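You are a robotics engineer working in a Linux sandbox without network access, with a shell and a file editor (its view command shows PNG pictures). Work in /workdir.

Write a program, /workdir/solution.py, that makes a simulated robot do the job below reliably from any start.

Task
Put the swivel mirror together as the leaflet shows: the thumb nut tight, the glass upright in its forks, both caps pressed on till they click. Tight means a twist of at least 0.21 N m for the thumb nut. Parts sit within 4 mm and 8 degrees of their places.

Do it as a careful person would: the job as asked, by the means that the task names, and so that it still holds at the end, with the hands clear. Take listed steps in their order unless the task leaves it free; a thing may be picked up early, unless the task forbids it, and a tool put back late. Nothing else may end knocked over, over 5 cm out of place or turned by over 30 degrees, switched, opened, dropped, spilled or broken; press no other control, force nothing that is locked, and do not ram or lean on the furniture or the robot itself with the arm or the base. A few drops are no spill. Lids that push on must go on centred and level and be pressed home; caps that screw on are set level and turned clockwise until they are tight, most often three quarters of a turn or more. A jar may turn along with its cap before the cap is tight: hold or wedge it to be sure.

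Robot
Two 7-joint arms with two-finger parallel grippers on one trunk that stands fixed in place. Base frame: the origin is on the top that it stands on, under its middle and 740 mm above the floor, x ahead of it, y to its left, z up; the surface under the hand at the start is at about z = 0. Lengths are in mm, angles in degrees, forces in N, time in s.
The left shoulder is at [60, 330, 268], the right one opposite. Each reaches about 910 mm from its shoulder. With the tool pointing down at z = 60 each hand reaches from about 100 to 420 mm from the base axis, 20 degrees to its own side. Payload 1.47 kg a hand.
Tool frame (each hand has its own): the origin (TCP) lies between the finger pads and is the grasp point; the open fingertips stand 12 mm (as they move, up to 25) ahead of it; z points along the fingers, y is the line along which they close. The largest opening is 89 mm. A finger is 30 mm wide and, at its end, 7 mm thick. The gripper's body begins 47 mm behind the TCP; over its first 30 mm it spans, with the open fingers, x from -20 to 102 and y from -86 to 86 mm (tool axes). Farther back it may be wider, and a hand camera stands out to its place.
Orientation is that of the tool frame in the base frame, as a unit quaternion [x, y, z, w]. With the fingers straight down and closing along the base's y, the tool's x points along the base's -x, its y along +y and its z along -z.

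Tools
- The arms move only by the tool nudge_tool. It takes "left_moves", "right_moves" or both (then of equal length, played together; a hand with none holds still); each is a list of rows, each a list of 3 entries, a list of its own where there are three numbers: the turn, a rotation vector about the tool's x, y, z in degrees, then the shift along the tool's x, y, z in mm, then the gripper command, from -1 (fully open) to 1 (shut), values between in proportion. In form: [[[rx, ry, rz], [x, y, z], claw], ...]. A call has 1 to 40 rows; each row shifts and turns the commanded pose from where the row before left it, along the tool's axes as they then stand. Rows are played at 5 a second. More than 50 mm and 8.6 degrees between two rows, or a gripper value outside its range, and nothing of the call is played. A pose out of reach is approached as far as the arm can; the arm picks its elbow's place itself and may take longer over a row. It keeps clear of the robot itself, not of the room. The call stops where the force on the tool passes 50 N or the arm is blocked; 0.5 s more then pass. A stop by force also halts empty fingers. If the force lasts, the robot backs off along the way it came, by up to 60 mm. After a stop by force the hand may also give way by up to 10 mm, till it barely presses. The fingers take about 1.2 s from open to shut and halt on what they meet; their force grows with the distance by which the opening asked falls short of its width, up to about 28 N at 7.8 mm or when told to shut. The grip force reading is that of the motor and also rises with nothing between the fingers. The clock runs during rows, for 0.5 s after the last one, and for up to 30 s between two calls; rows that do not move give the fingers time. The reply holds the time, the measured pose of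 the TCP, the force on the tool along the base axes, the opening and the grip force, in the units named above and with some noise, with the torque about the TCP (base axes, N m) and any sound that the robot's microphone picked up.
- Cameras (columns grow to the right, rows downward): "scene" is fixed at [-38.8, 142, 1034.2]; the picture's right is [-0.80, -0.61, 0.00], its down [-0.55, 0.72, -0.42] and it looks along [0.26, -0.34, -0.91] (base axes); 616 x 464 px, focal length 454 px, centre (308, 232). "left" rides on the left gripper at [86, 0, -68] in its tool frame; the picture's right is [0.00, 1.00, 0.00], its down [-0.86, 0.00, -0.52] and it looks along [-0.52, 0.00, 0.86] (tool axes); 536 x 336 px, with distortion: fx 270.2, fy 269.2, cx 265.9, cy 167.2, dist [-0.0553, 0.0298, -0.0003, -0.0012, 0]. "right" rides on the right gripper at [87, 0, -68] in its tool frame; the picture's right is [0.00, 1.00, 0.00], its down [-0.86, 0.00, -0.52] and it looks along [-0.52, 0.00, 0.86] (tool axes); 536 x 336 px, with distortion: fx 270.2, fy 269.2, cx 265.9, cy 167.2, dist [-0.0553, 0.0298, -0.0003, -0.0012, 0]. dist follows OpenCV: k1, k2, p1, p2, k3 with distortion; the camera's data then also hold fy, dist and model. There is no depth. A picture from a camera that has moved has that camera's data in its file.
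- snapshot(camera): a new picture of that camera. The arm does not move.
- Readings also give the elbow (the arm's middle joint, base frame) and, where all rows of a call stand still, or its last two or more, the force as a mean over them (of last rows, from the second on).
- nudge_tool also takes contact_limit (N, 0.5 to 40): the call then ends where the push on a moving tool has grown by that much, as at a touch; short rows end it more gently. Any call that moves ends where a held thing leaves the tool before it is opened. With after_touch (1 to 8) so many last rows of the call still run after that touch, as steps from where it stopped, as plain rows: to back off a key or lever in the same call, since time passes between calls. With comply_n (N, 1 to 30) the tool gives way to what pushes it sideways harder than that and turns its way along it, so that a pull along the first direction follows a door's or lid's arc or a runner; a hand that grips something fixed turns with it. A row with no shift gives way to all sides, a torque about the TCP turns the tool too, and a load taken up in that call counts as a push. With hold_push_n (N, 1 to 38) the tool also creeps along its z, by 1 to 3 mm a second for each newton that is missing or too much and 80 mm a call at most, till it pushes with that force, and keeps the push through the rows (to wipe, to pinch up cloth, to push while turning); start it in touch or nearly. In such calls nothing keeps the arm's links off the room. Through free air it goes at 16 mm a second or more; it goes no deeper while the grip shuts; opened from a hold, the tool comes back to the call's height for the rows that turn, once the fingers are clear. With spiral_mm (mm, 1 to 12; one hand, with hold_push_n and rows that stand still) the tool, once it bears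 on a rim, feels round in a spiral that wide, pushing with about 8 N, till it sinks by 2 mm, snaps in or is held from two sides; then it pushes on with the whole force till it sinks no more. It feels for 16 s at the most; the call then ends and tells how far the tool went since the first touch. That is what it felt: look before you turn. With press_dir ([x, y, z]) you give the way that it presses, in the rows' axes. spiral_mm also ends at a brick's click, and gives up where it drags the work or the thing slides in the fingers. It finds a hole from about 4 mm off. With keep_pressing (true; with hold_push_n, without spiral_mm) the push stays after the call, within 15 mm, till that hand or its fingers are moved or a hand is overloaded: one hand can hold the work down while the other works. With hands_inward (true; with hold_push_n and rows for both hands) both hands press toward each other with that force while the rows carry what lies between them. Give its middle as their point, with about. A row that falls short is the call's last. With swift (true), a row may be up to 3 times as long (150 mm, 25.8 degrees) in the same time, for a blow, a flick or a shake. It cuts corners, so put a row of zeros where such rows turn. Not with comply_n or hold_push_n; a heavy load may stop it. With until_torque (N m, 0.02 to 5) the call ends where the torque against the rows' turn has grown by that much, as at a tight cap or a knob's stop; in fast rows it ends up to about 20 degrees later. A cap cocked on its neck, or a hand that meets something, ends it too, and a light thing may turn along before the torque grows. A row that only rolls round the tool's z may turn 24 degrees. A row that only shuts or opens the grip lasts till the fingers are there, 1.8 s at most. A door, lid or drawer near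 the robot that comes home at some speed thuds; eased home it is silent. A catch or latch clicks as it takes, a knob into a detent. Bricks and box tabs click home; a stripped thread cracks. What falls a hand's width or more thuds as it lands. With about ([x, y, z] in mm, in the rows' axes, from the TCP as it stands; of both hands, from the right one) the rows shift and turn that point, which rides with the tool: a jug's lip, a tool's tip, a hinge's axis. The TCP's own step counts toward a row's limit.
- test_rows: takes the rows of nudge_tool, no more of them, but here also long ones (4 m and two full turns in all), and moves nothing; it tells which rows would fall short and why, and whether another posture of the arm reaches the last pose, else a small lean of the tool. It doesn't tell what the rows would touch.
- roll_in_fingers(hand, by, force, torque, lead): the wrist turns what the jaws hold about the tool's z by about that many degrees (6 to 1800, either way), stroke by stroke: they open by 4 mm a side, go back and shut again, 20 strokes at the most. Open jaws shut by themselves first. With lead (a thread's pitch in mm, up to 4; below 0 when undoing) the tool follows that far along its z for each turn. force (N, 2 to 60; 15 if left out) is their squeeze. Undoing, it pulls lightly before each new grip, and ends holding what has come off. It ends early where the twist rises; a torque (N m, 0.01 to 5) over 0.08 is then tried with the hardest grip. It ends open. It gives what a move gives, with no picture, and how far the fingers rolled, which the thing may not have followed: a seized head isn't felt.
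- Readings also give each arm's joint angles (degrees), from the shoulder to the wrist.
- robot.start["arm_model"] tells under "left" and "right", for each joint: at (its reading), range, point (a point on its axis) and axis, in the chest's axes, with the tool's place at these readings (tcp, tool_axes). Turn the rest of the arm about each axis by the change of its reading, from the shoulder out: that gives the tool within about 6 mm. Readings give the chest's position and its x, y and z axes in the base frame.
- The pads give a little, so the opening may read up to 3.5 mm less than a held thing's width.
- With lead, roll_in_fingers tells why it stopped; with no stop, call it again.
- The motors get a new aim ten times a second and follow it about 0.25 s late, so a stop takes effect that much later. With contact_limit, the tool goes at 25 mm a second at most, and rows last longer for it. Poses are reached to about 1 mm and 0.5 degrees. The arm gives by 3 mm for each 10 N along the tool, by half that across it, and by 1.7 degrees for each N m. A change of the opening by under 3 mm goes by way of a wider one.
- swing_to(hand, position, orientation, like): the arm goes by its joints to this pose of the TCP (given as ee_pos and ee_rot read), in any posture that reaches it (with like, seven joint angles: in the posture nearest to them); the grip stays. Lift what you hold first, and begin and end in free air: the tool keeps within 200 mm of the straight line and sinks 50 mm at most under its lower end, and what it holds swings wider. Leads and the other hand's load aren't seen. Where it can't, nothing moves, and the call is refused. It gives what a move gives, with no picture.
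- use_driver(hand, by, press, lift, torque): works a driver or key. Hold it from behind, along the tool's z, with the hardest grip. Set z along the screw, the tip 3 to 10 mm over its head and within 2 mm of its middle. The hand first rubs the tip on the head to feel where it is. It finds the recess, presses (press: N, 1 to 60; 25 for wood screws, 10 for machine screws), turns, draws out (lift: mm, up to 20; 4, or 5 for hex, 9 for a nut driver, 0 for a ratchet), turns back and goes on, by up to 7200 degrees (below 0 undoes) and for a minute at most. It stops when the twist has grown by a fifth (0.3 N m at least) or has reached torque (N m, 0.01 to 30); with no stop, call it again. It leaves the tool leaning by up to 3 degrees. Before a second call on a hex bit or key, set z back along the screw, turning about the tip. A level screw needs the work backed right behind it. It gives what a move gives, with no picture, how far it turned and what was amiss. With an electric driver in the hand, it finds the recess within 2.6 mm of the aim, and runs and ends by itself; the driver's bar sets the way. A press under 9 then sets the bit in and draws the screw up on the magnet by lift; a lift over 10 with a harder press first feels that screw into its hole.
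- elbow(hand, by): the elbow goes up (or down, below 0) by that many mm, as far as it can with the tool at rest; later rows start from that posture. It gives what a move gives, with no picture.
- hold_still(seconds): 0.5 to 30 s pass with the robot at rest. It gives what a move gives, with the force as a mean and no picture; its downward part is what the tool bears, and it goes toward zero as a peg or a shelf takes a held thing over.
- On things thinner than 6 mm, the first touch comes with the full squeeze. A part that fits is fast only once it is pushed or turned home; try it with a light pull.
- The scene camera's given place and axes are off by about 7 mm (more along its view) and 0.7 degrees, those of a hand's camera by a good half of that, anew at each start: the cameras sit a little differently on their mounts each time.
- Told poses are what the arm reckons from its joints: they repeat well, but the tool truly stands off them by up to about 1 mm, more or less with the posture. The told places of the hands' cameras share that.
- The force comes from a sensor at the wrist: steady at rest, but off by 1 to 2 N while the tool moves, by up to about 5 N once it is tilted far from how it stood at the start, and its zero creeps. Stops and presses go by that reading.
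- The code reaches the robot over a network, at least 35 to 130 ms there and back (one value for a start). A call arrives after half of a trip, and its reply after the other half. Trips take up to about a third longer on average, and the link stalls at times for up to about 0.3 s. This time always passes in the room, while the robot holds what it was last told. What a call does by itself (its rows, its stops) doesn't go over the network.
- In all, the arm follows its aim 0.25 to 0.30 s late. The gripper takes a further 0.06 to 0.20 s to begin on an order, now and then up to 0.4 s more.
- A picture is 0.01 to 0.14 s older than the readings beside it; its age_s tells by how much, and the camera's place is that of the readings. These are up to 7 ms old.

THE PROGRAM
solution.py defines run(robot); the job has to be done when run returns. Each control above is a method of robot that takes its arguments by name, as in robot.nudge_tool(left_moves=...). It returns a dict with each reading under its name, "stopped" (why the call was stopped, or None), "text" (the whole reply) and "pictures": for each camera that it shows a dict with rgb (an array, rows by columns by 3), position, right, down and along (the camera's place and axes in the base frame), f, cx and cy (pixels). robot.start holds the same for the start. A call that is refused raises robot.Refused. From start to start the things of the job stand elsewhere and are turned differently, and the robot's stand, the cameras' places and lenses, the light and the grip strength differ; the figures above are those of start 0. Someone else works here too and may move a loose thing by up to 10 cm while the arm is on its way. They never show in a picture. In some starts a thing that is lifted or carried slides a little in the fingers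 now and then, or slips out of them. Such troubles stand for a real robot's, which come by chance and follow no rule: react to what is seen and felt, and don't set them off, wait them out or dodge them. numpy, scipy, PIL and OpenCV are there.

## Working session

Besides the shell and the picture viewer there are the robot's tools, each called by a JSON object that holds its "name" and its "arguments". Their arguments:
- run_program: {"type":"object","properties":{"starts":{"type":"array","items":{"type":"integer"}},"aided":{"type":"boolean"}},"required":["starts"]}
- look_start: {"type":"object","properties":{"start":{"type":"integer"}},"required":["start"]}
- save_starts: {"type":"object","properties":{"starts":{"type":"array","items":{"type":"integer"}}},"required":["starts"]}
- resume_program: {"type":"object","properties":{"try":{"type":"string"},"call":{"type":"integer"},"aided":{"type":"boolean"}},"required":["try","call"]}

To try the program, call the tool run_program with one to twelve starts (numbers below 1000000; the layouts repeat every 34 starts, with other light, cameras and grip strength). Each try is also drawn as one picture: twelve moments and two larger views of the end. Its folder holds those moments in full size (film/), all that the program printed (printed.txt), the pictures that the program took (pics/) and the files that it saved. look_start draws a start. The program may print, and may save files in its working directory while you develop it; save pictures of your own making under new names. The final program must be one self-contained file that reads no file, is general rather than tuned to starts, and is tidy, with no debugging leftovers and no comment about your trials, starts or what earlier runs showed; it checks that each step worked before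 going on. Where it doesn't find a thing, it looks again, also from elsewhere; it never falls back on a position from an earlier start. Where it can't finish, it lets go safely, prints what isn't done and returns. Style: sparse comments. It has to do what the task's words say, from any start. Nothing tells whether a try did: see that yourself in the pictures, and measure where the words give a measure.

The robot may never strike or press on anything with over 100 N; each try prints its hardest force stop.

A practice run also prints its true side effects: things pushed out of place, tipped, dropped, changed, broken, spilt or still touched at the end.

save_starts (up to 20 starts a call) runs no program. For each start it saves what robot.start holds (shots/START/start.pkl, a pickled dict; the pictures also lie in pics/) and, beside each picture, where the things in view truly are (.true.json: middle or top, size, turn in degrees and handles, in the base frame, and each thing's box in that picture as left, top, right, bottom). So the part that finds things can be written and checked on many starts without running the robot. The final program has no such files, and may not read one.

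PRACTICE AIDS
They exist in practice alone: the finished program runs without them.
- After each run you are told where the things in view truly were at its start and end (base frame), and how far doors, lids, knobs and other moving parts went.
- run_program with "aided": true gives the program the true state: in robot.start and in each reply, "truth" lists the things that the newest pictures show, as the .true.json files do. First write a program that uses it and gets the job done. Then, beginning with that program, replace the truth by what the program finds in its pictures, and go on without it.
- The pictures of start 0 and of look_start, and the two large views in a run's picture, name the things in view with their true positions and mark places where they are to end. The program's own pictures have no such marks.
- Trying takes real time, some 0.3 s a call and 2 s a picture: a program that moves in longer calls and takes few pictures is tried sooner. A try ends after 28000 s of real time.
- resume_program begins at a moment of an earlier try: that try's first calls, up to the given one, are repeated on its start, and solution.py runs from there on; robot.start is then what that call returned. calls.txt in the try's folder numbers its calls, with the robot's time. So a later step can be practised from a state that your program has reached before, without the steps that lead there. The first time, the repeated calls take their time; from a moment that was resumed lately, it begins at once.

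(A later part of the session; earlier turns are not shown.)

```bash
cd /workdir && cat src/f_table.py src/g_plan.py
```

```text
# ---------------------------------------------------------------- finding and measuring

def best_of(pairs):
    return max(pairs, key=lambda pair: pair[0])[1]


def score(kind, pose, views):
    """How well the pictures agree that such a thing stands there on the bare table, 0 to 1."""
    body = kind.solids[0].at(pose)
    fill, bare, weight = np.array([view.overlap(body, kind.colour) for view in views]).T
    total = weight.sum() + 2
    return fill @ weight / total * min(1.0, bare @ weight / total / 0.35)


def rim_share(pose, views):
    """How much of the upper rim of a glass at that pose looks pink."""
    rim = carry(pose, [(x, 0, 60 + z) for x, z in hoop(58, 48) if z > 0])
    classes = np.concatenate([view.classes_at(rim) for view in views])
    return (classes == PINK).sum() / ((classes >= 0).sum() + 1)


def climb(kind, pose, views):
    """The best scoring pose nearby."""
    best, size = score(kind, pose, views), max(kind.solids[0].half)
    moves = [(X, 0), (-X, 0), (Y, 0), (-Y, 0)]
    if not kind.is_round or lean(pose[:3, 2]) > 45:
        moves += [(0 * X, 80 / size), (0 * X, -80 / size)]
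    step = size / 4
    while step > 0.6 + size / 120:
        middle = frame(kind.solids[0].at(pose).pose[:3, 3])
        trials = [middle @ frame(way * step, turn(Z * yaw * step)) @ inv(middle) @ pose for way, yaw in moves]
        scores = [score(kind, trial, views) for trial in trials]
        if max(scores) > best:
            best, pose = max(scores), trials[np.argmax(scores)]
        else:
            step /= 2
    return best, pose


def guesses(kind, rest, views):
    """Poses that would explain patches of the kind's colour."""
    body = kind.solids[0].at(rest)
    for view in views:
        for blob in view.blobs(kind.colour):
            spots = view.at_height(blob[::len(blob) // 300 + 1], body.pose[2, 3])
            along = np.linalg.eigh(np.cov(spots[:, :2].T))[1][:, 1]
            pose = frame(spots.mean(0), turn(Z * heading(along))) @ frame(-body.pose[:3, 3]) @ rest
            pixels = view.project(kind.solids[0].at(pose).corners).astype(np.float32)
            if 0.2 * len(blob) < cv2.contourArea(cv2.convexHull(pixels)) * 0.4 < 1.8 * len(blob):
                yield pose


def leaflet_guesses(views):
    """The leaflet is where there are small pink patches on paper."""
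    spots = []
    for view in views:
        paper = cv2.blur((view.classes == PALE).astype(np.float32), (41, 41))
        middles = [blob.mean(0).astype(int) for blob in view.blobs(PINK)]
        spots += [view.at_height(at, 130)[0] for at in middles if paper[at[1], at[0]] > 0.7]
    for (x, y), yaw in product([(0, 0), *hoop(70, 4)] if spots else [], range(0, 360, 30)):
        yield frame(np.median(spots, 0) + (x, y, -130), turn(Z * yaw))


def matches(kind, poses, views, count=3):
    """The best few distinct places among the guessed poses, as (score, pose)."""
    chosen = []
    for first, pose in sorted(((score(kind, pose, views), pose) for pose in poses), key=lambda m: -m[0]):
        if first > 0.2 and len(chosen) < count and all(norm(pose[:3, 3] - p[:3, 3]) > 20 for _, p in chosen):
            chosen.append(climb(kind, pose, views))
    return chosen


FLAT = (5, 5, 0.7, 0, 0, 5)


def align(groups, views, solids, spread=FLAT, pivot=None, reach=6.0, calibrate=False):
    """Moves the first thing of each group till the group's outlines lie on the pictures' edges.

    The spread tells how far it may be off, in mm and degrees about the pivot.
    Returns the share of the outlines that then has an edge.
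    """
    cameras = list(dict.fromkeys(view.camera for view in views)) if calibrate else []
    poses, mounts = [group[0].pose for group in groups], [camera.mount for camera in cameras]
    pivots = [frame(pose[:3, 3]) if pivot is None else pivot for pose in poses]
    spreads = np.r_[[*spread] * len(groups) + [4, 4, 4, 0.6, 0.6, 0.6] * len(cameras), 0.3] + 1e-4
    for index, (group, pose) in enumerate(zip(groups, poses)):
        if all(thing.kind.is_round for thing in group) and lean(pose[:3, 2]) < 45:
            spreads[6 * index + 5] = 1e-4
    values = np.zeros(len(spreads))
    for span in (reach, reach * 0.7, max(reach * 0.4, 2), 1.5, 1.5):
        rows, offsets, weights = [], [], []
        for view in views:
            outlines = [(index, view.outline(shape, solids + [s for thing in group for s in thing.solids]))
                        for index, group in enumerate(groups) for member in group for shape in member.shapes]
            for index, (points, normals) in outlines + [(None, view.finger_outline()) for _ in cameras[:1]]:
                if not len(points):
                    continue
                block = np.zeros((len(points), len(groups) + len(cameras), 6))
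                if index is not None:
                    block[:, index] = view.leverage(points, normals, pivots[index] @ frame(values[6 * index:][:3]))
                if calibrate:
                    block[:, len(groups) + cameras.index(view.camera)] = -view.leverage(points, normals, view.pose)
                # The last unknown is by how much blur makes outlines look wider.
                rows.append(np.c_[block.reshape(len(points), -1), np.full(len(points), index is not None)])
                offset, found = view.edges(points, normals, span)
                offsets.append(offset)
                weights.append(found)
        if sum(map(len, rows)) < 12:
            return 0.0
        rows, offsets, weights = np.vstack(rows), np.concatenate(offsets), np.concatenate(weights)
        step = robust_step(rows, offsets, weights, values, spreads, span / 3)
        values += step
        changes = [twist(v) for v in values[:-1].reshape(-1, 6)]
        for group, pose, about, change in zip(groups, poses, pivots, changes):
            group[0].pose = about @ change @ inv(about) @ pose
        for camera, mount, change in zip(cameras, mounts, changes[len(groups):]):
            camera.mount = mount @ change
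    return float(np.mean(weights & (np.abs(offsets - rows @ step) < 1)))


class Table:
    """What stands where."""

    def __init__(self, robot_body):
        self.robot_body = robot_body
        self.foot, self.dish, self.sleeve, self.bar, self.nut, self.leaflet = map(
            Thing, (FOOT, DISH, SLEEVE, BAR, NUT, LEAFLET))
        self.holders = [Thing(POST_HOLDER), Thing(GLASS_HOLDER)]
        self.posts = [Thing(POST, self.holders[0], frame((x, 0, 3))) for x in (-32, 32)]
        self.glass = Thing(GLASS, self.holders[1], frame(Z * 4))
        self.caps = [Thing(CAP), Thing(CAP)]
        self.parts = [self.dish, self.sleeve, self.bar, self.nut, *self.posts, self.glass, *self.caps]
        self.things = [self.foot, *self.holders, self.leaflet, *self.parts]
        self.wall = []
        self.spots = np.zeros((0, 3))

    def solids(self, *skipped):
        return self.wall + [solid for thing in self.things if thing not in skipped for solid in thing.solids]

    def pile(self, base):
        return [base] + [thing for thing in self.things if thing.rests_on(base)]

    def is_workable(self, pose):
        return norm(pose[:3, 3]) < 1100 and clearance(pose[None, :3, 3] + Z * 5, 0, self.robot_body) > 0

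    def find(self, things, views):
        """Gives those of the things a new pose that the pictures show; the others are lost."""
        def showing(thing):
            covered = thing is self.foot and self.dish.on is thing
            return (DISH, self.dish.local[2, 3]) if covered else (thing.kind, 0)

        found = []
        for kind, height in dict.fromkeys(map(showing, things)):
            poses = leaflet_guesses(views) if kind is LEAFLET else guesses(kind, frame(Z * height), views)
            for value, pose in matches(kind, filter(self.is_workable, poses), views, 4 if kind is CAP else 3):
                if kind is not LEAFLET:
                    value = 0.6 * value + 0.4 * align([[Thing(kind, local=pose)]], views, self.robot_body, reach=4)
                if value > 0.45:
                    bonus = rim_share(raised(pose, 4), views) if kind is GLASS_HOLDER else 0.05 * (kind is NUT)
                    found.append((value + bonus, pose, kind, height))
        for thing in things:
            thing.lost = True
        for value, pose, kind, height in sorted(found, key=lambda match: -match[0]):
            thing = next((t for t in things if t.lost and showing(t) == (kind, height)), None)
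            others = self.solids(*(t for t in self.things if t.root.lost))
            if thing and clearance(kind.solids[0].at(pose).pose[None, :3, 3], 0, others) > 3:
                if thing is self.foot and thing.pose is not None:
                    pose = frame(pose[:3, 3], thing.pose[:3, :3])
                thing.pose, thing.lost = raised(pose, -height), False
                note('found', thing.name, value, 'next', max([v for v, p, k, _ in found if (k is kind) != (norm((p - pose)[:3, 3]) < 20)] or [0]), pose[:3, 3], heading(pose[:3, 0]))  #D

    @staticmethod
    def best_turn(thing, pivot, axis, points, views):
        """The pose, turned about the pivot's axis, in which the most of a pink thing's points look pink."""
        poses = [pivot @ spin(axis * angle) @ inv(pivot) @ thing.pose for angle in range(-90, 90)]
        classes = np.hstack([view.classes_at(np.vstack([carry(pose, points) for pose in poses])).reshape(180, -1)
                             for view in views])
        votes = 2 * (classes == PINK).sum(1) - (classes >= 0).sum(1)
        return poses[np.argmax(sum(np.roll(votes, by) for by in range(-3, 4)))]

    def find_top(self, views, shoulders):
        """Notes where the table top is bare, and the wall along its edge behind the leaflet."""
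        grid = np.stack(np.meshgrid(np.arange(-300, 1000, 10.0), np.arange(-1000, 1000, 10.0), [0.0]), -1)[:, :, 0]
        classes = np.array([view.classes_at(grid.reshape(-1, 3)) for view in views])
        votes, voters = (m.sum(0).reshape(grid.shape[:2]) for m in (classes == TABLE, classes >= 0))
        self.spots = grid[cv2.erode(np.uint8(votes * 2 > voters), np.ones((15, 15)), borderValue=0) > 0]
        top = grid[cv2.morphologyEx(np.uint8(votes > 0), cv2.MORPH_OPEN, np.ones((9, 9))) > 0]
        if self.leaflet.pose is not None and len(top):
            yaw = heading(self.leaflet.pose[:3, 1])
            yaw += wrap(cv2.minAreaRect(top[:, :2].astype(np.float32))[2] - yaw, 90)
            way = turn(Z * yaw) @ X
            back = (self.leaflet.solids[0].corners @ way).max()
            self.wall = [wall(yaw, max(back + 10, (shoulders @ way).max() + ELBOW_ROOM))]


# ---------------------------------------------------------------- planning

PICK_LIFT, HOVER = 60.0, 30.0
PICK_SPARE, PLACE_SPARE = 20.0, 12.0


@dataclass(eq=False)
class Seat:
    """Where a part belongs on its base (None: on the table), and how far it slides in to get there."""
    base: Thing
    local: np.ndarray
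    depth: float

    @property
    def pose(self):
        pose = self.local if self.base is None else self.base.pose @ self.local
        return frame(pose[:3, 3], turn(Z * heading(pose[:3, 0])))

    def lift(self, kind):
        return max(self.depth + HOVER, kind.height - kind.low + 20)


@dataclass(eq=False)
class Reach:
    """One way for an arm to hold a part: the tool in the part's frame, and the posture above it."""
    arm: Arm
    cost: float
    grip: np.ndarray
    posture: np.ndarray


@dataclass(eq=False)
class Plan:
    cost: float = np.inf
    pick: Reach = None
    seat: Seat = None


def cheapest(options):
    return min(options, key=lambda option: option.cost, default=None)


@contextmanager
def supposing(parts):
    """Lets the parts be put elsewhere in thought."""
    before = [(part, part.on, part.local) for part in parts]
    try:
        yield
    finally:
        for part, on, local in before:
            part.on, part.local = on, local


def grip_pose(kind, yaw, tilt):
    axes, slant = aim(yaw, tilt), math.radians(abs(tilt))
    aside = 0 if kind is GLASS else -9 * np.clip(tilt / 30, -1, 1)
    point = Z * (kind.low + 6 * math.cos(slant) + (15 - abs(aside)) * math.sin(slant))
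    if kind is GLASS:
        point = Z * 60 - axes[:, 2] * (kind.low - 54)
    return frame(point - axes @ (aside, 0, tip_reach(kind.width) - 6), axes)


def reaches(arm, pose, grips, lift, opening, solids):
    costs, postures = arm.rate(pose @ np.array(grips), lift, hand_balls(opening), solids)
    return [Reach(arm, *option) for option in zip(costs, grips, postures)]


class Planner:
    def __init__(self, rig, table):
        self.rig, self.table = rig, table
        self.bar_yaw = 0.0

    def seats(self, part):
        table = self.table
        if part.kind is POST:
            seats = [Seat(table.bar, frame((x, 0, 1)), 15) for x in (-POST_SPAN, POST_SPAN)]
        elif part.kind is CAP:
            seats = [Seat(post, frame(Z * (POST_LENGTH - 9)), 9) for post in table.posts]
        elif part.kind is GLASS:
            seats = [Seat(table.bar, frame(Z * 38), 21)]
        else:
            height = {DISH: 18, SLEEVE: 36, BAR: 96, NUT: 120}[part.kind]
            yaw = self.bar_yaw - heading(table.foot.pose[:3, 0])
            seats = [Seat(table.foot, frame(Z * height, turn(Z * yaw)), ROD_TOP - height)]
        return [seat for seat in seats if not any(
            other.kind is part.kind and other.on is seat.base and norm((other.local - seat.local)[:3, 3]) < 20
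            for other in table.parts if other is not part)]

    def spots(self, part, near):
        """Bare places on the table for a part that stands by itself, the nearest first."""
        if part.kind in (POST, GLASS):
            return []
        spots, chosen = self.table.spots, []
        gaps = clearance(spots[:, None] + np.outer((0, 100), Z), 0, self.table.solids(part) + self.rig.body)
        gaps -= max(part.kind.solids[0].half[:2])
        for index in np.argsort(norm(spots - near) - 4 * np.minimum(gaps, 100)):
            if len(chosen) < 12 and gaps[index] > 35 and all(norm(spots[index] - spot) > 90 for spot in chosen):
                chosen.append(spots[index])
        return [Seat(None, frame(spot), 0) for spot in chosen]

    def picks(self, arm, part, grips):
        return reaches(arm, part.pose, grips, PICK_LIFT, part.kind.width + PICK_SPARE, self.table.solids(part))

    def places(self, arm, part, seat, grips):
        solids = self.table.solids(part, *([seat.base] if part.kind is CAP else []))
        return reaches(arm, seat.pose, grips, seat.lift(part.kind), part.kind.width + PLACE_SPARE, solids)

    def delivery(self, arm, seat):
        """The best reach to the seat with the part as it now sits in the hand."""
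        yaws = range(0, 360, 15 if arm.load.kind.is_round else 180)
        reach = cheapest(self.places(arm, arm.load, seat, [spin(Z * yaw) @ inv(arm.load_pose) for yaw in yaws]))
        if arm.load.kind is NUT and seat.base and lean(-arm.load_pose[:3, 2]) > 4:
            reach.cost = np.inf
        return reach

    def direct(self, part, seats):
        """The best way to one of the seats with a single grip."""
        kind, best = part.kind, Plan()
        keys = np.array(kind.yaws) % 180 * (not kind.is_round)
        tilts = {NUT: (0,), CAP: (0, 15, -15)}.get(kind, kind.tilts) if seats[0].base else kind.tilts
        for tilt, arm in product(tilts, self.rig.arms):
            extra = (abs(tilt) - tilts[0]) / (12 if tilt > 0 else 7)
            if best.cost < extra + 2.5:
                continue
            grips = [grip_pose(kind, yaw, tilt) for yaw in kind.yaws]
            picks = self.picks(arm, part, grips)
            for seat in seats if cheapest(picks).cost + extra + 1 < best.cost else ():
                costs = np.array([place.cost for place in self.places(arm, part, seat, grips)])
                best = cheapest([best] + [Plan(pick.cost + costs[keys == key].min() + extra, pick, seat)
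                                          for pick, key in zip(picks, keys)])
        return best

    def plan(self, part):
        """The next move of the part: to its seat, or to a spot from where a better grip gets it there."""
        seats = self.seats(part)
        best = self.direct(part, seats)
        for spot in self.spots(part, (part.pose + seats[0].pose)[:3, 3] / 2) if best.cost > 16 else ():
            first = self.direct(part, [spot])
            if first.cost + 8 < best.cost:
                with supposing([part]):
                    part.on, part.local = None, spot.local
                    first.cost += self.direct(part, seats).cost + 6
                best = cheapest([best, first])
            if best.cost < 16:
                break
        return best

    def choose_bar_yaw(self):
        """Turns the bar the way that leaves the most room for the parts that follow it."""
        parts = self.table.parts[2:]
        yaws, totals = range(0, 180, 20), []
        for self.bar_yaw in yaws:
            totals.append(0.0)
            with supposing(parts):
                for part in parts:
                    seats = self.seats(part)
                    plan = Plan() if part.pose is None else self.direct(part, seats)
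                    totals[-1] += min(plan.cost, 80 if part.kind in (POST, GLASS) else 25)
                    seat = plan.seat or seats[0]
                    part.on, part.local = seat.base, seat.local
        note('bar yaws', np.array(totals))  #D
        # Tightening the nut may take the bar along a little.
        self.bar_yaw = yaws[np.argmin(totals + 0.5 * np.roll(totals, 1))]
```

```bash
cd /workdir && cat src/h_eyes.py
```

```text
# ---------------------------------------------------------------- looking

SLIDE = (1.5, 0, 4, 0, 1.5, 0)      # how a part may slide between the pads
SIDEWAYS = (1, 0, 0, 0, 0, 0)


class Eyes:
    """Keeps track of the things with the hands' cameras."""

    def __init__(self, rig, table):
        self.rig, self.table = rig, table
        self.cameras = {arm: Camera(rig.robot.start["pictures"][arm.name], arm.pose) for arm in rig.arms}

    def view(self, arm, tool, rgb=None):
        load = [solid.at(arm.load_pose) for solid in arm.load.kind.solids] if arm.load else ()
        return View(self.cameras[arm], tool, arm.opening, rgb, load)

    def look(self, arm):
        self.rig.settle()
        picture = self.rig.robot.snapshot(camera=arm.name)["pictures"][arm.name]
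        # The camera's axes are told more finely than the tool's.
        axes = (told_pose(picture) @ inv(self.cameras[arm].told))[:3, :3]
        keep(self, arm, axes)  #D
        return self.view(arm, frame(arm.pose[:3, 3], axes), picture["rgb"])

    def survey(self):
        """Looks all round with both hands, finds the things and learns how the cameras sit."""
        table, views = self.table, []
        unknown = [box(3000, 3000, 0, 275), wall(0, 690)]
        for arm in self.rig.arms:
            arm.rise(max(345 - arm.pose[2, 3], 1), 40)
            # There may be a wall on any side where the arm isn't out already.
            walls = [wall(arm.side * 90, abs(arm.chain.shoulder[1]) + ELBOW_ROOM), wall(arm.side * 45, 600)]
            if clearance(*arm.balls(arm.posture, arm.tool_balls()), walls) > -25:
                unknown += walls
        for yaw in (-155, -65, 25, 115):
            for arm in sorted(self.rig.arms, key=lambda a: a.side * a.pose[1, 3]):
                goal = frame((400, arm.side * 245, 370), aim(arm.side * yaw))[None]
                with suppress(NoWay):
                    arm.travel(arm.chain.solve(goal, arm.chain.elbow_up(goal))[0][0], unknown)
                views.append(self.look(arm))
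        self.calibrate(views)
        table.find_top(views, np.array([arm.chain.shoulder for arm in self.rig.arms]))
        note("wall", *[(round(heading(w.pose[:3, 0])), round(w.pose[:3, 3] @ w.pose[:3, 0] - 300)) for w in table.wall], len(table.spots))  #D

    def calibrate(self, views):
        table = self.table
        for camera in self.cameras.values():
            own = [view for view in views if view.camera is camera]
            camera.learn_table([view.rgb for view in own])
            camera.mount = camera.mount @ frame(own[0].finger_shift(np.max([view.rgb for view in own], 0)))
        large = [table.dish, table.bar, *table.holders]
        for things, reach in (large, 10), ([t for t in table.things if t.on is None], 4):
            table.find(things, views)
            marks = [thing for thing in things if not thing.lost and thing.kind is not LEAFLET]
            quality = align([[thing] for thing in marks], views, table.solids(*marks) + self.rig.body,
                            (10, 10, 0, 0, 0, 5), reach=reach, calibrate=True)
            note('calibrated', quality, *[np.r_[d[:3, 3], turn_of(d[:3, :3])] for d in (inv(c.told) @ c.mount for c in self.cameras.values())])  #D

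    def peer(self, arms, goals, points, weights, earlier=()):
        """Takes a picture from that one of the tool poses which shows the most of the points."""
        solids, options = self.table.solids(), []
        for arm in arms:
            for goal, cost, posture in zip(goals, *arm.rate(goals, 0, arm.tool_balls(), solids)):
                if np.isfinite(cost):
                    view = self.view(arm, goal)
                    cost -= 15 * view.sees(points, solids + self.rig.body) @ weights / weights.sum()
                    cost += sum(max(0, 5 - norm((view.pose - old.pose)[:3, 3]) / 40) for old in earlier)
                    options.append((cost + np.abs(posture - arm.posture).max() / 80, arm, posture))
        for _, arm, posture in sorted(options, key=lambda option: option[0])[:5]:
            with suppress(NoWay):
                arm.travel(posture, solids)
                return [self.look(arm)]
        return []

    def viewpoints(self, target):
        eye = self.cameras[self.rig.arms[0]].mount
        return [frame(target, aim(yaw, tilt)) @ frame(-carry(eye, (0, -0.15 * far, far)))
                for yaw, tilt, far in product(range(0, 360, 30), (0, 25, 50), (320, 430))]

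    def seek(self, thing):
        """Searches outward from where the thing was, till two pictures agree on it."""
        table, views = self.table, []
        points = np.array(list(product(range(-100, 901, 30), range(-810, 811, 30), [20.0])))
        points = points[clearance(points[:, None], 0, table.solids(*table.pile(thing)) + self.rig.body) > 0]
        target = former = X * 300 if thing.pose is None else thing.pose[:3, 3]
        weights = 1 / (1 + (norm(points - target) / 150) ** 3)
        for _ in range(16):
            views += self.peer(self.rig.arms, self.viewpoints(target), points, weights, views)
            for view in views[-1:]:
                weights[view.classes_at(points) == TABLE] *= 0.15
            weights[norm(points - target) < 120] *= 0.5
            table.find([thing], views)
            if thing.lost:
                target = points[weights.argmax()]
                continue
            target = thing.pose[:3, 3]
            if sum(view.sees(target[None])[0] for view in views) >= 2:
                if table.bar.on is thing:
                    self.find_bar(views)
                self.fit(thing, views)
                thing.leeway += 0.15 * (norm(thing.pose[:3, 3] - former) < 6)
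                return
        thing.lost = True

    def fit(self, thing, views, spread=FLAT, **options):
        table = self.table
        pile, glass = table.pile(thing), table.glass
        others = table.solids(*pile) + self.rig.body
        if glass.on is table.bar and thing is not glass:
            # In its forks the glass swivels: it tells little about the rest and may hide more of it.
            pile = [member for member in pile if member is not glass]
            others.append(drum(61, -20, 20).at(glass.solids[0].pose))
        if thing.on is None:
            thing.pose = raised(thing.pose, -thing.pose[2, 3])
        before = thing.pose  #D
        quality = align([pile], views, others, spread, **options)
        note('  fit', thing.name, 'q', quality, 'at', thing.pose[:3, 3], heading(thing.pose[:3, 0]), 'moved', (thing.pose - before)[:3, 3], turn_of(thing.pose[:3, :3] @ before[:3, :3].T), 'bare', self.bare_share(thing.root, views))  #D
        return quality

    def bare_share(self, thing, views):
        """How much of the thing's place in the pictures shows the table instead."""
        table = self.table
        thing = table.dish if table.dish.on is thing else thing
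        body = thing.solids[0]
        middle = body.pose[:3, 3]
        points = np.vstack([middle + (body.corners - middle) * share for share in (0.3, 0.5, 0.7)])
        others = table.solids(thing) + self.rig.body
        classes = np.concatenate([view.classes_at(points[view.sees(points, others)]) for view in views])
        return (classes == TABLE).sum() / max(len(classes), len(points) / 2)

    def measure(self, thing, views):
        """Refines where the thing's pile stands, and notes which things have left their places."""
        root, before = thing.root, thing.root.pose
        for other in self.table.things:
            if other.on is None and other.pose is not None and other.kind is not LEAFLET:
                if norm((other.pose - before)[:3, 3]) < 250 and self.bare_share(other, views) > 0.8 + other.leeway:
                    other.lost = True
        evidence = self.fit(root, views, reach=10) - self.bare_share(root, views) / 2
        if evidence + root.leeway < (0.75 if root.kind.colour == PINK else 0.45):
            root.pose, root.lost = before, True
        for other in self.table.things:
            if other.lost and other.pose is not None:
                raise Trouble(f"the {other.name} is not where it was")

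    def find_bar(self, views):
        """Finds how the bar is turned on the rod, unless it still is as it was."""
        bar, found = self.table.bar, []
        points = [(side * x, y, 16) for side in (-1, 1) for x in range(22, 86, 7) for y in (-8.5, 8.5)]
        coarse = self.table.best_turn(bar, bar.pose, Z, points, views)
        for bar.pose in bar.pose, coarse, coarse @ spin(Z * -8), coarse @ spin(Z * 8):
            found.append((self.fit(bar, views, (0, 0, 0, 0, 0, 5)), bar.pose))
        bar.pose = best_of(found)

    def measure_seat(self, arm, seat):
        """Looks at how the part sits in the hand and at its seat, past the part if need be; gives the seat's pose."""
        views, base = [self.look(arm)], seat.base
        self.follow_slide(arm, views[0])
        if base is None:
            return seat.pose
        points = np.vstack([solid.corners for thing in self.table.pile(base) for solid in thing.solids])
        note('  seat seen', views[0].sees(points).mean())  #D
        if views[0].sees(points).mean() < 0.15:
            posture = arm.posture
            goals = [frame((x, y, z)) @ arm.pose for x, y in hoop(70, 8) + hoop(125, 12) for z in (10, 60)]
            views += self.peer([arm], goals, points + Z, np.ones(len(points)))
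            self.measure(base, views)
            arm.travel(posture, self.table.solids(), seat.lift(arm.load.kind))
        else:
            self.measure(base, views)
        with supposing([base]):
            if base.kind is BAR:
                self.fit(base, views, (1, 1, 0, 0, 0, 2), reach=3)
            elif base.kind is POST:
                self.fit(base, views, (2, 2, 0, 1, 1, 2), pivot=raised(base.pose, POST_LENGTH))
            return seat.pose

    def gauge(self, arm, view, pose, spread, reach):
        """How well and where the picture shows the held part, in the tool frame."""
        view = View(view.camera, view.tool, view.opening, view.rgb)
        held = Thing(arm.load.kind, local=view.tool @ pose)
        quality = align([[held]], [view], [], spread, view.tool @ pad_pose(view.opening), reach)
        return quality, inv(view.tool) @ held.pose

    def note_grip(self, arm):
        """Measures the gripped part while it still stands, so that its height is known."""
        view = self.look(arm)
        arm.load_pose = self.gauge(arm, view, arm.load_pose, SIDEWAYS, 5)[1]
        arm.load_bias = inv(arm.load_pose) @ self.gauge(arm, view, arm.load_pose, SLIDE, 4)[1]

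    def follow_slide(self, arm, view):
        """Notes how far the held part has sunk or tipped between the pads."""
        pads, seen = pad_pose(view.opening), arm.load_pose @ arm.load_bias
        found = [(self.gauge(arm, view, seen, SIDEWAYS, 4)[0] + 0.08, arm.load_pose)]
        for sunk, tipped in product(range(0, 16, 3), (0, -10, 10)):
            guess = frame(-sunk * view.tool[2, :3]) @ pads @ spin(Y * tipped) @ inv(pads) @ seen
            quality, pose = self.gauge(arm, view, guess, SLIDE, 6)
            found.append((quality - sunk / 300 - abs(tipped) / 100, pose @ inv(arm.load_bias)))
        before = arm.load_pose  #D
        arm.load_pose = self.gauge(arm, view, best_of(found), SIDEWAYS, 4)[1]
        note('  slide', arm.load.name, 'q', found[0][0], max(q for q, _ in found), (arm.load_pose - before)[:3, 3], turn_of(arm.load_pose[:3, :3] @ before[:3, :3].T)[1])  #D

    def confirm(self, arm, part):
        """Whether the part shows in its place, from here or from elsewhere."""
        views = [self.look(arm)]
        points = np.vstack([solid.corners for solid in part.solids]) + Z
        for _ in range(3):
            if self.shows_seated(part, views[-1:]):
                return True
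            views += self.peer(self.rig.arms, self.viewpoints(points.mean(0)), points, np.ones(len(points)), views)
        return self.shows_seated(part, views)

    def shows_seated(self, part, views):
        self.fit(part.root, views)
        if part.kind is GLASS:
            return self.fit_glass(views) > 0.5
        with supposing([part]):
            seat = part.pose
            quality = self.fit(part, views, (1, 1, 1, 1, 1, 1), reach=4)
            return quality > 0.5 and norm((part.pose - seat)[:3, 3]) < 4

    def fit_glass(self, views):
        """Follows how the glass has swivelled in its forks."""
        glass = self.table.glass
        pins = glass.pose @ frame(Z * 60)
        glass.pose = self.table.best_turn(glass, pins, X, [(x, y, 60 + z) for x, z in hoop(59, 48) for y in (-4, 4)],
                                          views)
        self.fit(glass, views, (0, 0, 0, 5, 0, 0), pivot=pins)
        return self.fit(glass, views, (0.5, 0.5, 0, 5, 0, 0), pivot=pins)

    def glass_tilt(self, arm):
        """By how many degrees the glass leans, about the bar's length."""
        glass, views = self.table.glass, [self.look(arm)]
        self.measure(glass, views)
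        if self.fit_glass(views) < 0.4:
            raise Trouble("the glass doesn't show in its forks")
        return wrap(turn_of(glass.local[:3, :3])[0], 180)
```

```bash
cd /workdir && cat src/i_job.py
```

```text
# ---------------------------------------------------------------- the job

NUT_SEAT = 112.0
SNUG, TIGHT = 0.12, 0.35        # N m: the nut has met the bar; it is tight with a margin
SUNK = 10.0                     # a part this near its seat has passed the mouth
UPRIGHT = 4.5


class Job:
    def __init__(self, robot):
        self.rig = Rig(robot)
        self.table = Table(self.rig.body)
        self.eyes, self.planner = Eyes(self.rig, self.table), Planner(self.rig, self.table)
        self.origin = self.goal = None      # where the held part comes from and is to go
        self.steps = [("find the parts", self.eyes.survey)]
        for part in self.table.parts:
            self.steps.append((f"fit the {part.name}", partial(self.fit, part)))
            if part.kind is NUT:
                self.steps.append(("tighten the thumb nut", self.tighten))
        self.steps.append(("set the glass upright", self.straighten))

    def run(self):
        while self.steps and self.persist(self.steps[0][1]):
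            note('DONE', self.steps[0][0])  #D
            self.steps.pop(0)
        self.persist(self.withdraw)
        if self.steps:
            print("Not done: " + "; ".join(name for name, _ in self.steps))
        else:
            print("The mirror is put together.")

    def persist(self, step):
        for arm in self.rig.arms:
            arm.shunned.clear()
        for _ in range(8):
            try:
                for arm in self.rig.arms:
                    arm.back_out()
                step()
                return True
            except Trouble as trouble:
                print(trouble)
        return False

    def locate(self, *needed):
        for thing in self.table.things:
            if thing.lost and (thing in needed or thing.pose is not None):
                self.eyes.seek(thing)
            if thing.lost and thing in needed:
                raise Trouble(f"the {thing.name} is nowhere to be seen")
            if thing.lost:
                thing.pose = None

    def holder_of(self, part):
        return next((arm for arm in self.rig.arms if arm.load is part), None)

    def fit(self, part):
        foot = self.table.foot
        for _ in range(4):
            self.locate(foot, part.root)
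            arm = self.holder_of(part)
            if arm is None:
                if part.kind is BAR:
                    self.planner.choose_bar_yaw()
                plan = self.planner.plan(part)
                if plan.pick is None:
                    part.root.lost = True
                    raise Trouble(f"the {part.name} can't be brought to its place")
                note('PLAN', part.name, plan.pick.arm.name, plan.cost, 'tilt', math.degrees(math.asin(plan.pick.grip[2, 0])), 'seat', plan.seat.pose[:3, 3])  #D
                arm, self.goal = plan.pick.arm, plan.seat
                self.pick(part, plan.pick)
            self.deliver(arm, [self.goal])
            if part.root is foot:
                return
        raise Trouble(f"the {part.name} hasn't got to its place")

    def reach_for(self, part, reach, opening):
        """Brings the open fingers round the part, looking at it on the way down."""
        arm = reach.arm
        arm.open_to(opening)
        arm.travel(reach.posture, self.table.solids(), PICK_LIFT)
        views = [self.eyes.look(arm)]
        self.eyes.measure(part, views)
        arm.way_out = arm.pose[2, 3], opening
        for height in (25, 0):
            if arm.line(raised(part.pose @ reach.grip, height), 5, contact_limit=5)["stopped"]:
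                arm.shunned.append(reach.posture)
                raise Trouble(f"the fingers met something beside the {part.name}")
            if height:
                self.eyes.measure(part, views + [self.eyes.look(arm)])

    def grip(self, arm, part):
        arm.open_to(0)
        if abs(arm.opening - part.kind.width) > 4.5:
            raise Trouble(f"the fingers shut to {arm.opening:.0f} mm, which is not the {part.name}'s width")

    def pick(self, part, reach):
        arm = reach.arm
        self.reach_for(part, reach, part.kind.width + PICK_SPARE)
        self.grip(arm, part)
        # The fingers centre and square the part, but only along the line on which they close.
        held = inv(arm.pose) @ part.pose
        pitch = turn_of(held[:3, :3] @ reach.grip[:3, :3]) * Y
        arm.load, arm.load_pose = part, frame(held[:3, 3] * (1, 0, 1), turn(pitch) @ reach.grip[:3, :3].T)
        self.origin = Seat(part.on, part.local, part.on.kind.height - part.local[2, 3] if part.on else 0)
        part.on = part.local = None
        self.eyes.note_grip(arm)
        arm.back_out()

    def deliver(self, arm, seats):
        """Puts the held part in one of the seats, or else down somewhere, and lets go."""
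        part = arm.load
        for seat in *seats, *self.planner.spots(part, arm.pose[:3, 3]), self.origin:
            reach = self.planner.delivery(arm, seat)
            if np.isfinite(reach.cost):
                break
        else:
            raise NoWay(f"there is no place in reach for the {part.name}")
        arm.travel(reach.posture, self.table.solids(), seat.lift(part.kind))
        facing = reach.grip @ arm.load_pose
        place = self.eyes.measure_seat(arm, seat) @ facing
        note('  goal', place[:3, 3])  #D
        arm.way_out = arm.pose[2, 3], part.kind.width + PLACE_SPARE
        arm.shunned.append(reach.posture)
        if seat.base is None:
            arm.ease(raised(place, 14), [0])
            self.lower(arm, place, 0)
        else:
            {CAP: self.press_on, NUT: self.start_nut}.get(part.kind, self.slide_in)(arm, place, seat.depth)
        arm.shunned.pop()
        arm.load, part.on, part.local = None, seat.base, seat.local
        if seat.base and part.kind is NUT:
            part.local = raised(seat.local, -THREAD_PITCH)
        arm.back_out()
        if seat.base and not self.eyes.confirm(arm, part):
            part.lose(place[:3, 3])
            raise Trouble(f"the {part.name} doesn't show in its place")

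    def lower(self, arm, place, depth, force=4.0):
        """Lowers the part till it bears on something, slowly at the mouth and at the end; tells how far it has to go."""
        for end, step in ((max(depth - 16, -3), 1.2), (10, 5), (-4, 1.2)):
            way = arm.above(place) - end
            if way > 4 and arm.rise(-way, step, contact_limit=force)["stopped"]:
                break
        note('  lowered', (arm.pose @ arm.load_pose - place)[:3, 3])  #D
        return arm.above(place)

    def slide_in(self, arm, place, depth):
        arm.ease(raised(place, depth + 8))
        for width in (2.5, 4, 5):
            if arm.above(place) > SUNK and self.lower(arm, place, depth) > SUNK:
                arm.push(4, 3, spiral_mm=width)
        note('  seated', (arm.pose @ arm.load_pose - place)[:3, 3])  #D
        if arm.above(place) > SUNK:
            raise Trouble(f"the {arm.load.name} doesn't go in")
        if arm.load.kind is DISH and not arm.resists(arm.pose[:3, 1]):
            raise Trouble("the dish went down beside the rod")

    def peck(self, arm, place, depth):
        """Tries spots round the place; yields whenever the part has sunk past the mouth."""
        for x, y in [(0, 0), *hoop(0.9, 6), *hoop(1.7, 10)]:
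            arm.ease(raised(place, depth + 3) @ frame((x, y, 0)), (12, 7, 3, 0))
            if self.lower(arm, place, depth, 3) < depth - 2.2:
                yield
            arm.rise(depth + 6 - arm.above(place), 4)

    def press_on(self, arm, place, depth):
        clicks = self.rig.clicks
        for _ in self.peck(arm, place, depth):
            for force in (5, 8, 11, 15):
                if self.rig.clicks == clicks:
                    arm.push(force, 5)
            if self.rig.clicks > clicks:
                return
        raise Trouble("the cap didn't click")

    def stroke(self, arm, end):
        """Turns the nut clockwise up to that roll, following its thread; tells whether it met resistance."""
        count = max(1, int((end - arm.roll) / 15))
        rows = [(Z * 15, Z * THREAD_PITCH * 15 / 360)] * count
        return bool(arm.play(rows, until_torque=SNUG, comply_n=1.5)["stopped"])

    def wind_back(self, arm, by):
        count = max(1, math.ceil(by / 23))
        arm.play([(Z * -by / count, Z * 0)] * count)

    def start_nut(self, arm, place, depth):
        """Sets the nut on the rod and turns it till the thread holds it."""
        solids = self.table.solids(*self.table.pile(self.table.foot))
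        low, high = arm.roll_range(solids + [solid.at(frame(Z * 45)) for solid in solids])
        self.wind_back(arm, arm.roll - low)
        place = frame(place[:3, 3], turn(Z * heading((arm.pose @ arm.load_pose)[:3, 0])))
        for _ in self.peck(arm, place, depth):
            self.stroke(arm, high)
            if arm.resists(Z):
                return
            break
        raise Trouble("the thumb nut didn't take the thread")

    def tighten(self):
        table, nut = self.table, self.table.nut
        self.locate(table.foot)
        grips = [raised(grip_pose(NUT, yaw, 0), 2.5) for yaw in NUT.yaws]
        options = [reach for arm in self.rig.arms for reach in self.planner.picks(arm, nut, grips)]
        reach = min(options, key=lambda r: r.cost + np.abs(r.posture - r.arm.posture).max() / 60)
        if not np.isfinite(reach.cost):
            raise NoWay("the thumb nut is out of reach")
        arm, opening = reach.arm, NUT.width + 13
        self.reach_for(nut, reach, opening)
        low, high = arm.roll_range(table.solids(*table.pile(table.foot)))
        self.wind_back(arm, arm.roll - low)
        snug = False
        while nut.local[2, 3] > NUT_SEAT - 4:
            idle, start = arm.read("wrist_torque")[2], heading(arm.pose[:3, 0])
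            self.grip(arm, nut)
            if snug and self.twist(arm, idle):
                break
            snug = self.stroke(arm, high)
            turned = (start - heading(arm.pose[:3, 0]) + 10) % 360 - 10
            nut.local = raised(nut.local, -THREAD_PITCH * turned / 360)
            note('  stroke', turned, snug, nut.local[2, 3])  #D
            centre = arm.pose[:2, 3]
            arm.open_to(opening)
            # The nut has eight flats.
            flats = (arm.roll - low + 5) // 45
            self.wind_back(arm, 45 * (min(flats, 1) if snug else flats))
            arm.line(frame((*centre, (nut.pose @ reach.grip)[2, 3]), aim(heading(arm.aimed[:3, 0]))))
        else:
            raise Trouble("the thumb nut doesn't get tight")
        note('  nut ends at', nut.local[2, 3])  #D
        nut.local = frame(Z * NUT_SEAT)
        arm.back_out()
        self.eyes.find_bar([self.eyes.look(arm)])
        if not self.eyes.confirm(arm, nut):
            raise Trouble("the thumb nut doesn't show down on the bar")

    def twist(self, arm, idle):
        """The last part of a turn, bearing down so that the foot doesn't turn along; tells whether it got tight."""
        arm.push(8, 5)
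        wanted = np.clip(TIGHT - (arm.read("wrist_torque")[2] - idle), 0.15, 0.5)
        reply = arm.play([(Z * 1.5, Z * 0)] * 30, hold_push_n=8, until_torque=float(wanted))
        return bool(reply["stopped"])

    def straighten(self):
        """Looks at the glass and, if it leans, pinches it upright."""
        glass = self.table.glass
        self.locate(self.table.foot)
        upright = self.planner.seats(glass)[0]
        grips = [grip_pose(GLASS, yaw, tilt) for tilt in (0, 15, 30, 42) for yaw in GLASS.yaws]
        reach = cheapest([r for arm in self.rig.arms for r in self.planner.places(arm, glass, upright, grips)])
        if not np.isfinite(reach.cost):
            raise NoWay("the glass is out of reach")
        arm = reach.arm
        arm.travel(reach.posture, self.table.solids(), PICK_LIFT)
        arm.open_to(70)
        for _ in range(3):
            self.rig.settle(6)
            tilt = self.eyes.glass_tilt(arm)
            note('  glass tilt', tilt)  #D
            if abs(tilt) < UPRIGHT:
                return
            arm.way_out = arm.pose[2, 3], 70
            if arm.line(upright.pose @ reach.grip, 5, contact_limit=4)["stopped"]:
                raise Trouble("the fingers met the glass")
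            for opening in (*range(62, 10, -8), 0):
                arm.open_to(opening)
            # Its pins roll to one side of their slots; tipping it the other way makes them slip to the middle.
            pins, pinch = raised(upright.pose, 60), arm.aimed
            for angle in np.array([2, 4, 6, 4, 2, 0]) * -np.sign(tilt):
                arm.line(pins @ spin(X * angle) @ inv(pins) @ pinch)
            arm.back_out()
        raise Trouble("the glass doesn't stay upright")

    def withdraw(self):
        """Puts back what a hand still holds, and lifts the hands clear."""
        for arm in self.rig.arms:
            if arm.load is not None:
                self.deliver(arm, [self.origin])
            goal, reached = arm.chain.solve(raised(arm.pose, 60), arm.posture)
            if reached[0] and arm.pose[2, 3] < 340:
                with suppress(NoWay):
                    arm.travel(goal[0], self.table.solids())


def run(robot):
    Job(robot).run()
```

```bash
cd /workdir && cat dev/proxy.py dev/rep.py dev/t10.py dev/t11.py dev/t18.py dev/ed.py dev/build.sh; ls; ls tries 2>/dev/null | tail -30
```

```text
# ---- development logging
import pickle as _pk, time as _tm, traceback as _tb, builtins as _bi, sys as _sys
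_LOG=[]; _OUT=open('trace.txt','w'); _T0=_tm.time()
def note(*a):
    _OUT.write(' '.join(np.array2string(x,precision=2,suppress_small=True,max_line_width=200) if isinstance(x,np.ndarray) else f'{x:.2f}' if isinstance(x,float) else str(x) for x in a)+'\n'); _OUT.flush()
def print(*a):
    note('PRINT',*a); _bi.print(*a)
class _Proxy:
    def __init__(s,r): s._r=r; s.start=r.start; s.Refused=r.Refused; s._n=0; s._last=r.start; s._h='left'
    def __getattr__(s,name):
        def f(**kw):
            s._n+=1
            st=[x.name for x in _tb.extract_stack() if x.name not in('f','call','play','run','<module>','settle','main') and x.name[0]!='_'][-4:]
            try: o=getattr(s._r,name)(**kw)
            except s._r.Refused as e:
                note(f'#{s._n}',name,'REFUSED',e,kw if name=='swing_to' else ''); raise
            if name=='snapshot':
                c=kw['camera']; p=dict(o['pictures'][c]); p['png']=cv2.imencode('.png',p.pop('rgb'))[1]
                _LOG.append(dict(tag=f'#{s._n} '+'/'.join(st[-3:-1]),cam=c,pic=p,read={k:v for k,v in s._last.items() if k not in('pictures','text','truth')},truth=o.get('truth')))
                note(f'#{s._n}','SNAP',len(_LOG),c,'/'.join(st))
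            elif name=='test_rows': note(f'#{s._n}','test',o['text'])
            else:
                s._last=o; h=s._h=kw.get('hand') or ('left' if 'left_moves' in kw else 'right' if 'right_moves' in kw else s._h)
                ex=[l for l in o['text'].split('\n') if not l.startswith(('left_','right_','chest','time')) and 'joints allow' not in l]
                op={k:v for k,v in kw.items() if k not in('hand','left_moves','right_moves','position','orientation','like','seconds')}
                if name=='swing_to': op='dq %.0f q %s'%(np.abs(np.array(kw['like'])-o[h+'_joint angles']).max(),np.round(o[h+'_joint angles']).astype(int).tolist())
                elif 'press_dir' in op: op['press_dir']='..'
                if 'about' in op: op['about']='..'
                note(f'#{s._n}','%.0f/%.0f'%(o['time'],_tm.time()-_T0),name[:5],h[0],'/'.join(st[-3:]),op or '',o[h+'_ee_pos'],'F',o[h+'_force'],'T',o[h+'_wrist_torque'],'op',o[h+'_opening'],o[h+'_finger_force'],('STOP '+o['stopped'].replace('stopped in ','').replace('the force on the tool changed by as much as was asked','touch').split('; the commanded')[0]) if o['stopped'] else '',*[l for l in ex if not o['stopped'] or o['stopped'] not in l])
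            return o
        return f
_run=run
def run(robot):
    try: _run(_Proxy(robot))
    except Exception: note(_tb.format_exc()); _bi.print('CRASH',_tb.format_exc()[-600:])
    finally:
        _pk.dump(_LOG,open('log.pkl','wb')); _pk.dump(dict(robot.start),open('start.pkl','wb')); note('real',_tm.time()-_T0); _OUT.close()
def keep(eyes,arm,axes):
    tb=eyes.table; c=eyes.cameras[arm]
    _LOG[-1]['st']=dict(tool=frame(arm.pose[:3,3],axes),mount=c.mount,told=c.told,tcol=c.table,load=arm.load and tb.things.index(arm.load),load_pose=arm.load_pose,things=[(t.on and tb.things.index(t.on),t.local,t.lost) for t in tb.things])
# offline replay helpers
from lib import *
import time
QUIET=[False]
def note(*a):
    if not QUIET[0]: print(*[f'{x:.2f}' if isinstance(x,float) else x for x in a])
def keep(*a): pass
exec(''.join(open(f).read() for f in sorted(glob.glob('/workdir/src/[a-i]_*.py'))))
NAMES={'mirror foot':'foot','trinket dish':'dish','stem sleeve':'sleeve','fork post':'post','round mirror':'glass','post cap':'cap','mirror holder':'glass holder'}
class R:
    class Refused(Exception): pass
class Rep:
    def __init__(s,run):
        s.L=[None]+load(run); r=R(); r.start=pickle.load(open(glob.glob('/workdir/runs/'+run)[-1]+'/start.pkl','rb')); s.j=Job(r); s.tb=s.j.table; s.rig=s.j.rig; s.eyes=s.j.eyes; s.arms={a.name:a for a in s.rig.arms}
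    def at(s,i,cal=True):
        """restore the state at snapshot i; returns its view"""
        e=s.L[i]; st=e['st']; s.rig.state=e['read']; a=s.arms[e['cam']]
        for t,(on,local,lost) in zip(s.tb.things,st['things']): t.on=None if on is None else s.tb.things[on]; t.local=local; t.lost=lost
        for x in s.rig.arms: x.load=None; x.aimed=x.pose
        if cal:
            for x in s.rig.arms:
                k=[f for f in s.L[1:i+1] if f['cam']==x.name][-1:]; k=[f for f in k if f['st']['tcol'] is not None and not np.allclose(f['st']['mount'],f['st']['told'])] or [f for f in s.L[9:] if f['cam']==x.name][:1]
                if k: c=s.eyes.cameras[x]; c.mount=k[0]['st']['mount']; c.table=k[0]['st']['tcol']
        return s.view(i)
    def view(s,i):
        e=s.L[i]; st=e['st']; a=s.arms[e['cam']]; old=s.rig.state; s.rig.state=e['read']
        a.load=None if st['load'] is None else s.tb.things[st['load']]; a.load_pose=st['load_pose']
        v=s.eyes.view(a,st['tool'],e['pic']['rgb']); v.e=e; v.arm=a; s.rig.state=old; return v
    def truth(s,i,name): return [t for t in s.L[i]['truth'] or [] if NAMES.get(t['name'],t['name'])==name]
def draw(v,things,solids=(),sc=2,crop=None):
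    im=cv2.resize(v.rgb[:,:,::-1],None,fx=sc,fy=sc,interpolation=cv2.INTER_CUBIC); P=[]
    so=list(solids)+[s for t in things for s in t.solids]
    for t in things:
        if t.pose is None: continue
        for sh in t.shapes:
            p,n=v.outline(sh,so)
            for u in v.project(p): cv2.circle(im,tuple(((u+.5)*sc-.5).round().astype(int)),1 if sc>2 else 0,(0,255,0),-1); P.append(u)
    if crop and P:
        c=((np.min(P,0)+np.max(P,0))/2*sc).astype(int); c=np.clip(c,crop//2,np.array(im.shape[1::-1])-crop//2); im=im[c[1]-crop//2:c[1]+crop//2,c[0]-crop//2:c[0]+crop//2]
    return im
def dm(c): d=inv(c.told)@c.mount; return np.r_[d[:3,3],turn_of(d[:3,:3])]
from rep import *
import rep
rep.note=lambda *a: print('   ',*[f'{x:.2f}' if isinstance(x,float) else x for x in a]) if a[0]=="found" and (a[2]<0.7 or a[2]-a[4]<0.15 and a[1]!="cap") else None
for run in sys.argv[1:]:
  for d in sorted(glob.glob('runs/'+run)):
    r=Rep(d[5:]); V=[]; t0=time.time()
    for e in [e for e in r.L[1:] if 'survey' in e['tag']][-8:] or [e for e in r.L[1:] if e['cam']!='scene'][:8]:
        a=r.arms[e['cam']]; r.rig.state=e['read']; c=r.eyes.cameras[a]
        V.append(r.eyes.view(a,frame(a.pose[:3,3],(told_pose(e['pic'])@inv(c.told))[:3,:3]),e['pic']['rgb'])); V[-1].e=e
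    if len(V)<8: continue
    print(d); r.eyes.calibrate(V); o=[]
    for t in r.tb.things:
        T=[x for v in V for x in v.e['truth'] or [] if NAMES.get(x['name'],x['name'])==t.name]
        if t.on is None: o.append(t.name[:4]+(' LOST' if t.lost else ' %.1f'%min([norm(t.pose[:2,3]-x['centre'][:2]) for x in T] or [-1])))
    print('   ',*o,'t%.0f'%(time.time()-t0),flush=True)
# kinematic dry run of all travels
from rep import *
import rep, re
rep.QUIET[0]=len(sys.argv)<3
def layouts():
    out={}
    for l in open('dev/starts.txt'):
        if l.startswith('=='): cur=out.setdefault(int(l.split()[1]),[]); continue
        m=re.match(r'\s+([a-z ]+) (\[.*?\]) (\[.*?\]) (-?\d+)',l)
        if m: c=eval(m[2]); cur.append((NAMES.get(m[1],m[1]),frame((c[0],c[1],0),turn(Z*int(m[4])))))
    for cur in out.values():
        P=[p for n,p in cur if n=='post']
        if len(P)==2: cur.append(('post holder',frame((P[0]+P[1])[:3,3]/2,P[0][:3,:3])))
        cur+=[('glass holder',p) for n,p in cur if n=='glass']
    return out
class Fake(R):
    def __init__(s,st): s.start=st; s.s=dict(st); s.n=0; s.path=0; s.maxq1=0
    def set(s,arm,q):
        T=arm.chain.forward(q)[0][0]; s.s=dict(s.s); s.s.update({arm.name+'_joint angles':q,arm.name+'_ee_pos':T[:3,3],arm.name+'_ee_rot':Rotation.from_matrix(T[:3,:3]).as_quat()}); return s.s
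    def swing_to(s,hand,like,**k): s.n+=1; s.maxq1=max(s.maxq1,abs(like[0])); return s.set(s.arms[hand],np.array(like))
def setup(s,LY,jit=0):
    f=Fake(pickle.load(open(f'shots/{s%34}/start.pkl','rb'))); j=Job(f); tb=j.table; f.arms={a.name:a for a in j.rig.arms}
    for n,p in LY[s%34]:
        t=next((t for t in tb.things if t.name==n and t.on is None and t.pose is None),None)
        if t: t.pose=p; t.lost=False
    rg=np.random.default_rng(s)
    if s>=34:
        for t in rg.choice([tb.foot,tb.foot,tb.dish,tb.sleeve,tb.bar,tb.nut,*tb.caps],2,replace=False):
            for k in range(50):
                if t.pose is None: break
                p=frame(turn(Z*rg.uniform(0,360))@X*rg.uniform(50,100))@t.pose
                if clearance(np.vstack([carry(p,x.corners*k) for x in t.kind.solids for k in (1,.7,.4,0)]),0,tb.solids(t)+j.rig.body)>15: t.pose=p; break
    yw=round(heading(tb.leaflet.pose[:3,1])/45)*45; ax=turn(Z*yw)@X; tb.wall=[wall(yw,max((tb.leaflet.solids[0].corners@ax).max()+10,max(a.chain.shoulder@ax for a in j.rig.arms)+125))]
    tb.spots=np.array(list(product(range(50,600,20),range(-450,450,20),[0.])))
    for a in j.rig.arms if not jit else []:
        sd=np.sign(a.chain.shoulder[1]); g=frame((400,sd*245,370),aim(sd*115))[None]; j.rig.state=f.set(a,a.chain.solve(g,a.chain.elbow_up(g))[0][0])
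    return f,j
if __name__=='__main__':
  LY=layouts()
  for s in eval(sys.argv[1]):
    f,j=setup(s,LY); tb=j.table; pl=j.planner; o=[]; t0=time.time()
    for part in tb.parts:
        if part is tb.bar and part.pose is not None: pl.choose_bar_yaw()
        seat=pl.seats(part)[0]
        for a in j.rig.arms: a.shunned.clear()
        for k in range(5 if part.pose is not None else 0):
            p=pl.plan(part)
            if not p.pick: o.append(part.name[:4]+':NONE'+str(part.pose[:2,3])); break
            seat=p.seat; a=p.pick.arm; sv=part.on,part.local
            o.append(part.name[:4]+':%s%.0f/%.0f'%(a.name[0],np.degrees(np.arcsin(p.pick.grip[2,0])),p.cost))
            try:
                w='pick'; f.s[a.name+'_opening']=part.kind.width+20; a.travel(p.pick.posture,tb.solids(),60)
                f.s[a.name+'_opening']=part.kind.width; a.load,a.load_pose=part,inv(p.pick.grip); part.on=part.local=None
                w='place'; a.travel(pl.delivery(a,seat).posture,tb.solids(),seat.lift(part.kind)); a.load=None
            except Trouble as e:
                if len(sys.argv)>2: g=a.shunned[-1]; E=np.array([a.posture,g]); print(part.name,w,a.name,'from',a.posture.round(),a.pose[:3,3].round(),'to',g.round(),a.chain.forward(g)[0][0,:3,3].round(),'other',a.other.posture.round(),'room',a.room(E,a.tool_balls(),tb.solids()),a.room(E,a.tool_balls(),tb.solids(),True),'\n',a.route(g,tb.solids(),False)); sys.exit()
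                o.append('FAIL-'+w); a.load=None; part.on,part.local=sv; continue
            if seat.base is not None: break
            o.append('relay'+str(seat.pose[:2,3])); part.on,part.local=None,seat.local
        seat=seat if seat.base else pl.seats(part)[0]
        part.on,part.local=seat.base,seat.local
    print(s,*[x for x in o if not re.search(r'[lr](-?0|42)/[2-7]$',x)],'n',f.n,'q1 %.0f'%f.maxq1,'t%.0f'%(time.time()-t0),flush=True)
from rep import *
import re
def drops(pat='017_*'):
    for d in sorted(glob.glob('runs/'+pat)):
        r=Rep(d[5:]); c=None
        for l in open(d+'/trace.txt'):
            if l.startswith('DROP'): tr=eval(l[l.index('] [')+2:])
            if l.startswith('VIEWS'):
                m=re.match(r'VIEWS (.*) (\d+) (\d+)',l)
                if int(m[3])>=int(m[2]): yield d[-3:],r,m[1],list(range(int(m[2]),int(m[3])+1)),tr[0]
if __name__=='__main__':
    ims=[]
    for s,r,name,ix,tr in drops():
        if name not in sys.argv[1].split(','): continue
        for i in ix:
            v=r.at(i); u=v.project(np.array(tr[0],float)); h=int(sys.argv[2])
            im=cv2.resize(cv2.getRectSubPix(v.rgb[:,:,::-1].copy(),(2*h,2*h),tuple(map(float,u))),(160,160),interpolation=cv2.INTER_CUBIC); cv2.putText(im,f'{s} {i} t{tr[2]}',(2,12),0,.4,(0,255,255),1); ims.append(im)
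    mont(ims,12,'view/m.png')
def sub(path, old, new, count=1):
    import glob; path=glob.glob('/workdir/src/'+path+'_*.py')[0] if len(path)==1 else path
    s=open(path).read(); assert old in s, (path, old); open(path,'w').write(s.replace(old,new,count))
def between(path, a, b, new):
    import glob; path=glob.glob('/workdir/src/'+path+'_*.py')[0] if len(path)==1 else path
    s=open(path).read(); i=s.index(a); k=s.index(b,i) if b else len(s); open(path,'w').write(s[:i]+new+s[k:])
#!/bin/bash
cd /workdir
if [ "$1" = final ]; then cat src/[a-i]_*.py | grep -v '#D$' > solution.py; else cat src/[a-i]_*.py dev/proxy.py > solution.py; fi
python3 -m py_compile solution.py && wc -l solution.py
__pycache__
dev
pics
runs
shots
solution.py
src
start0
view
```

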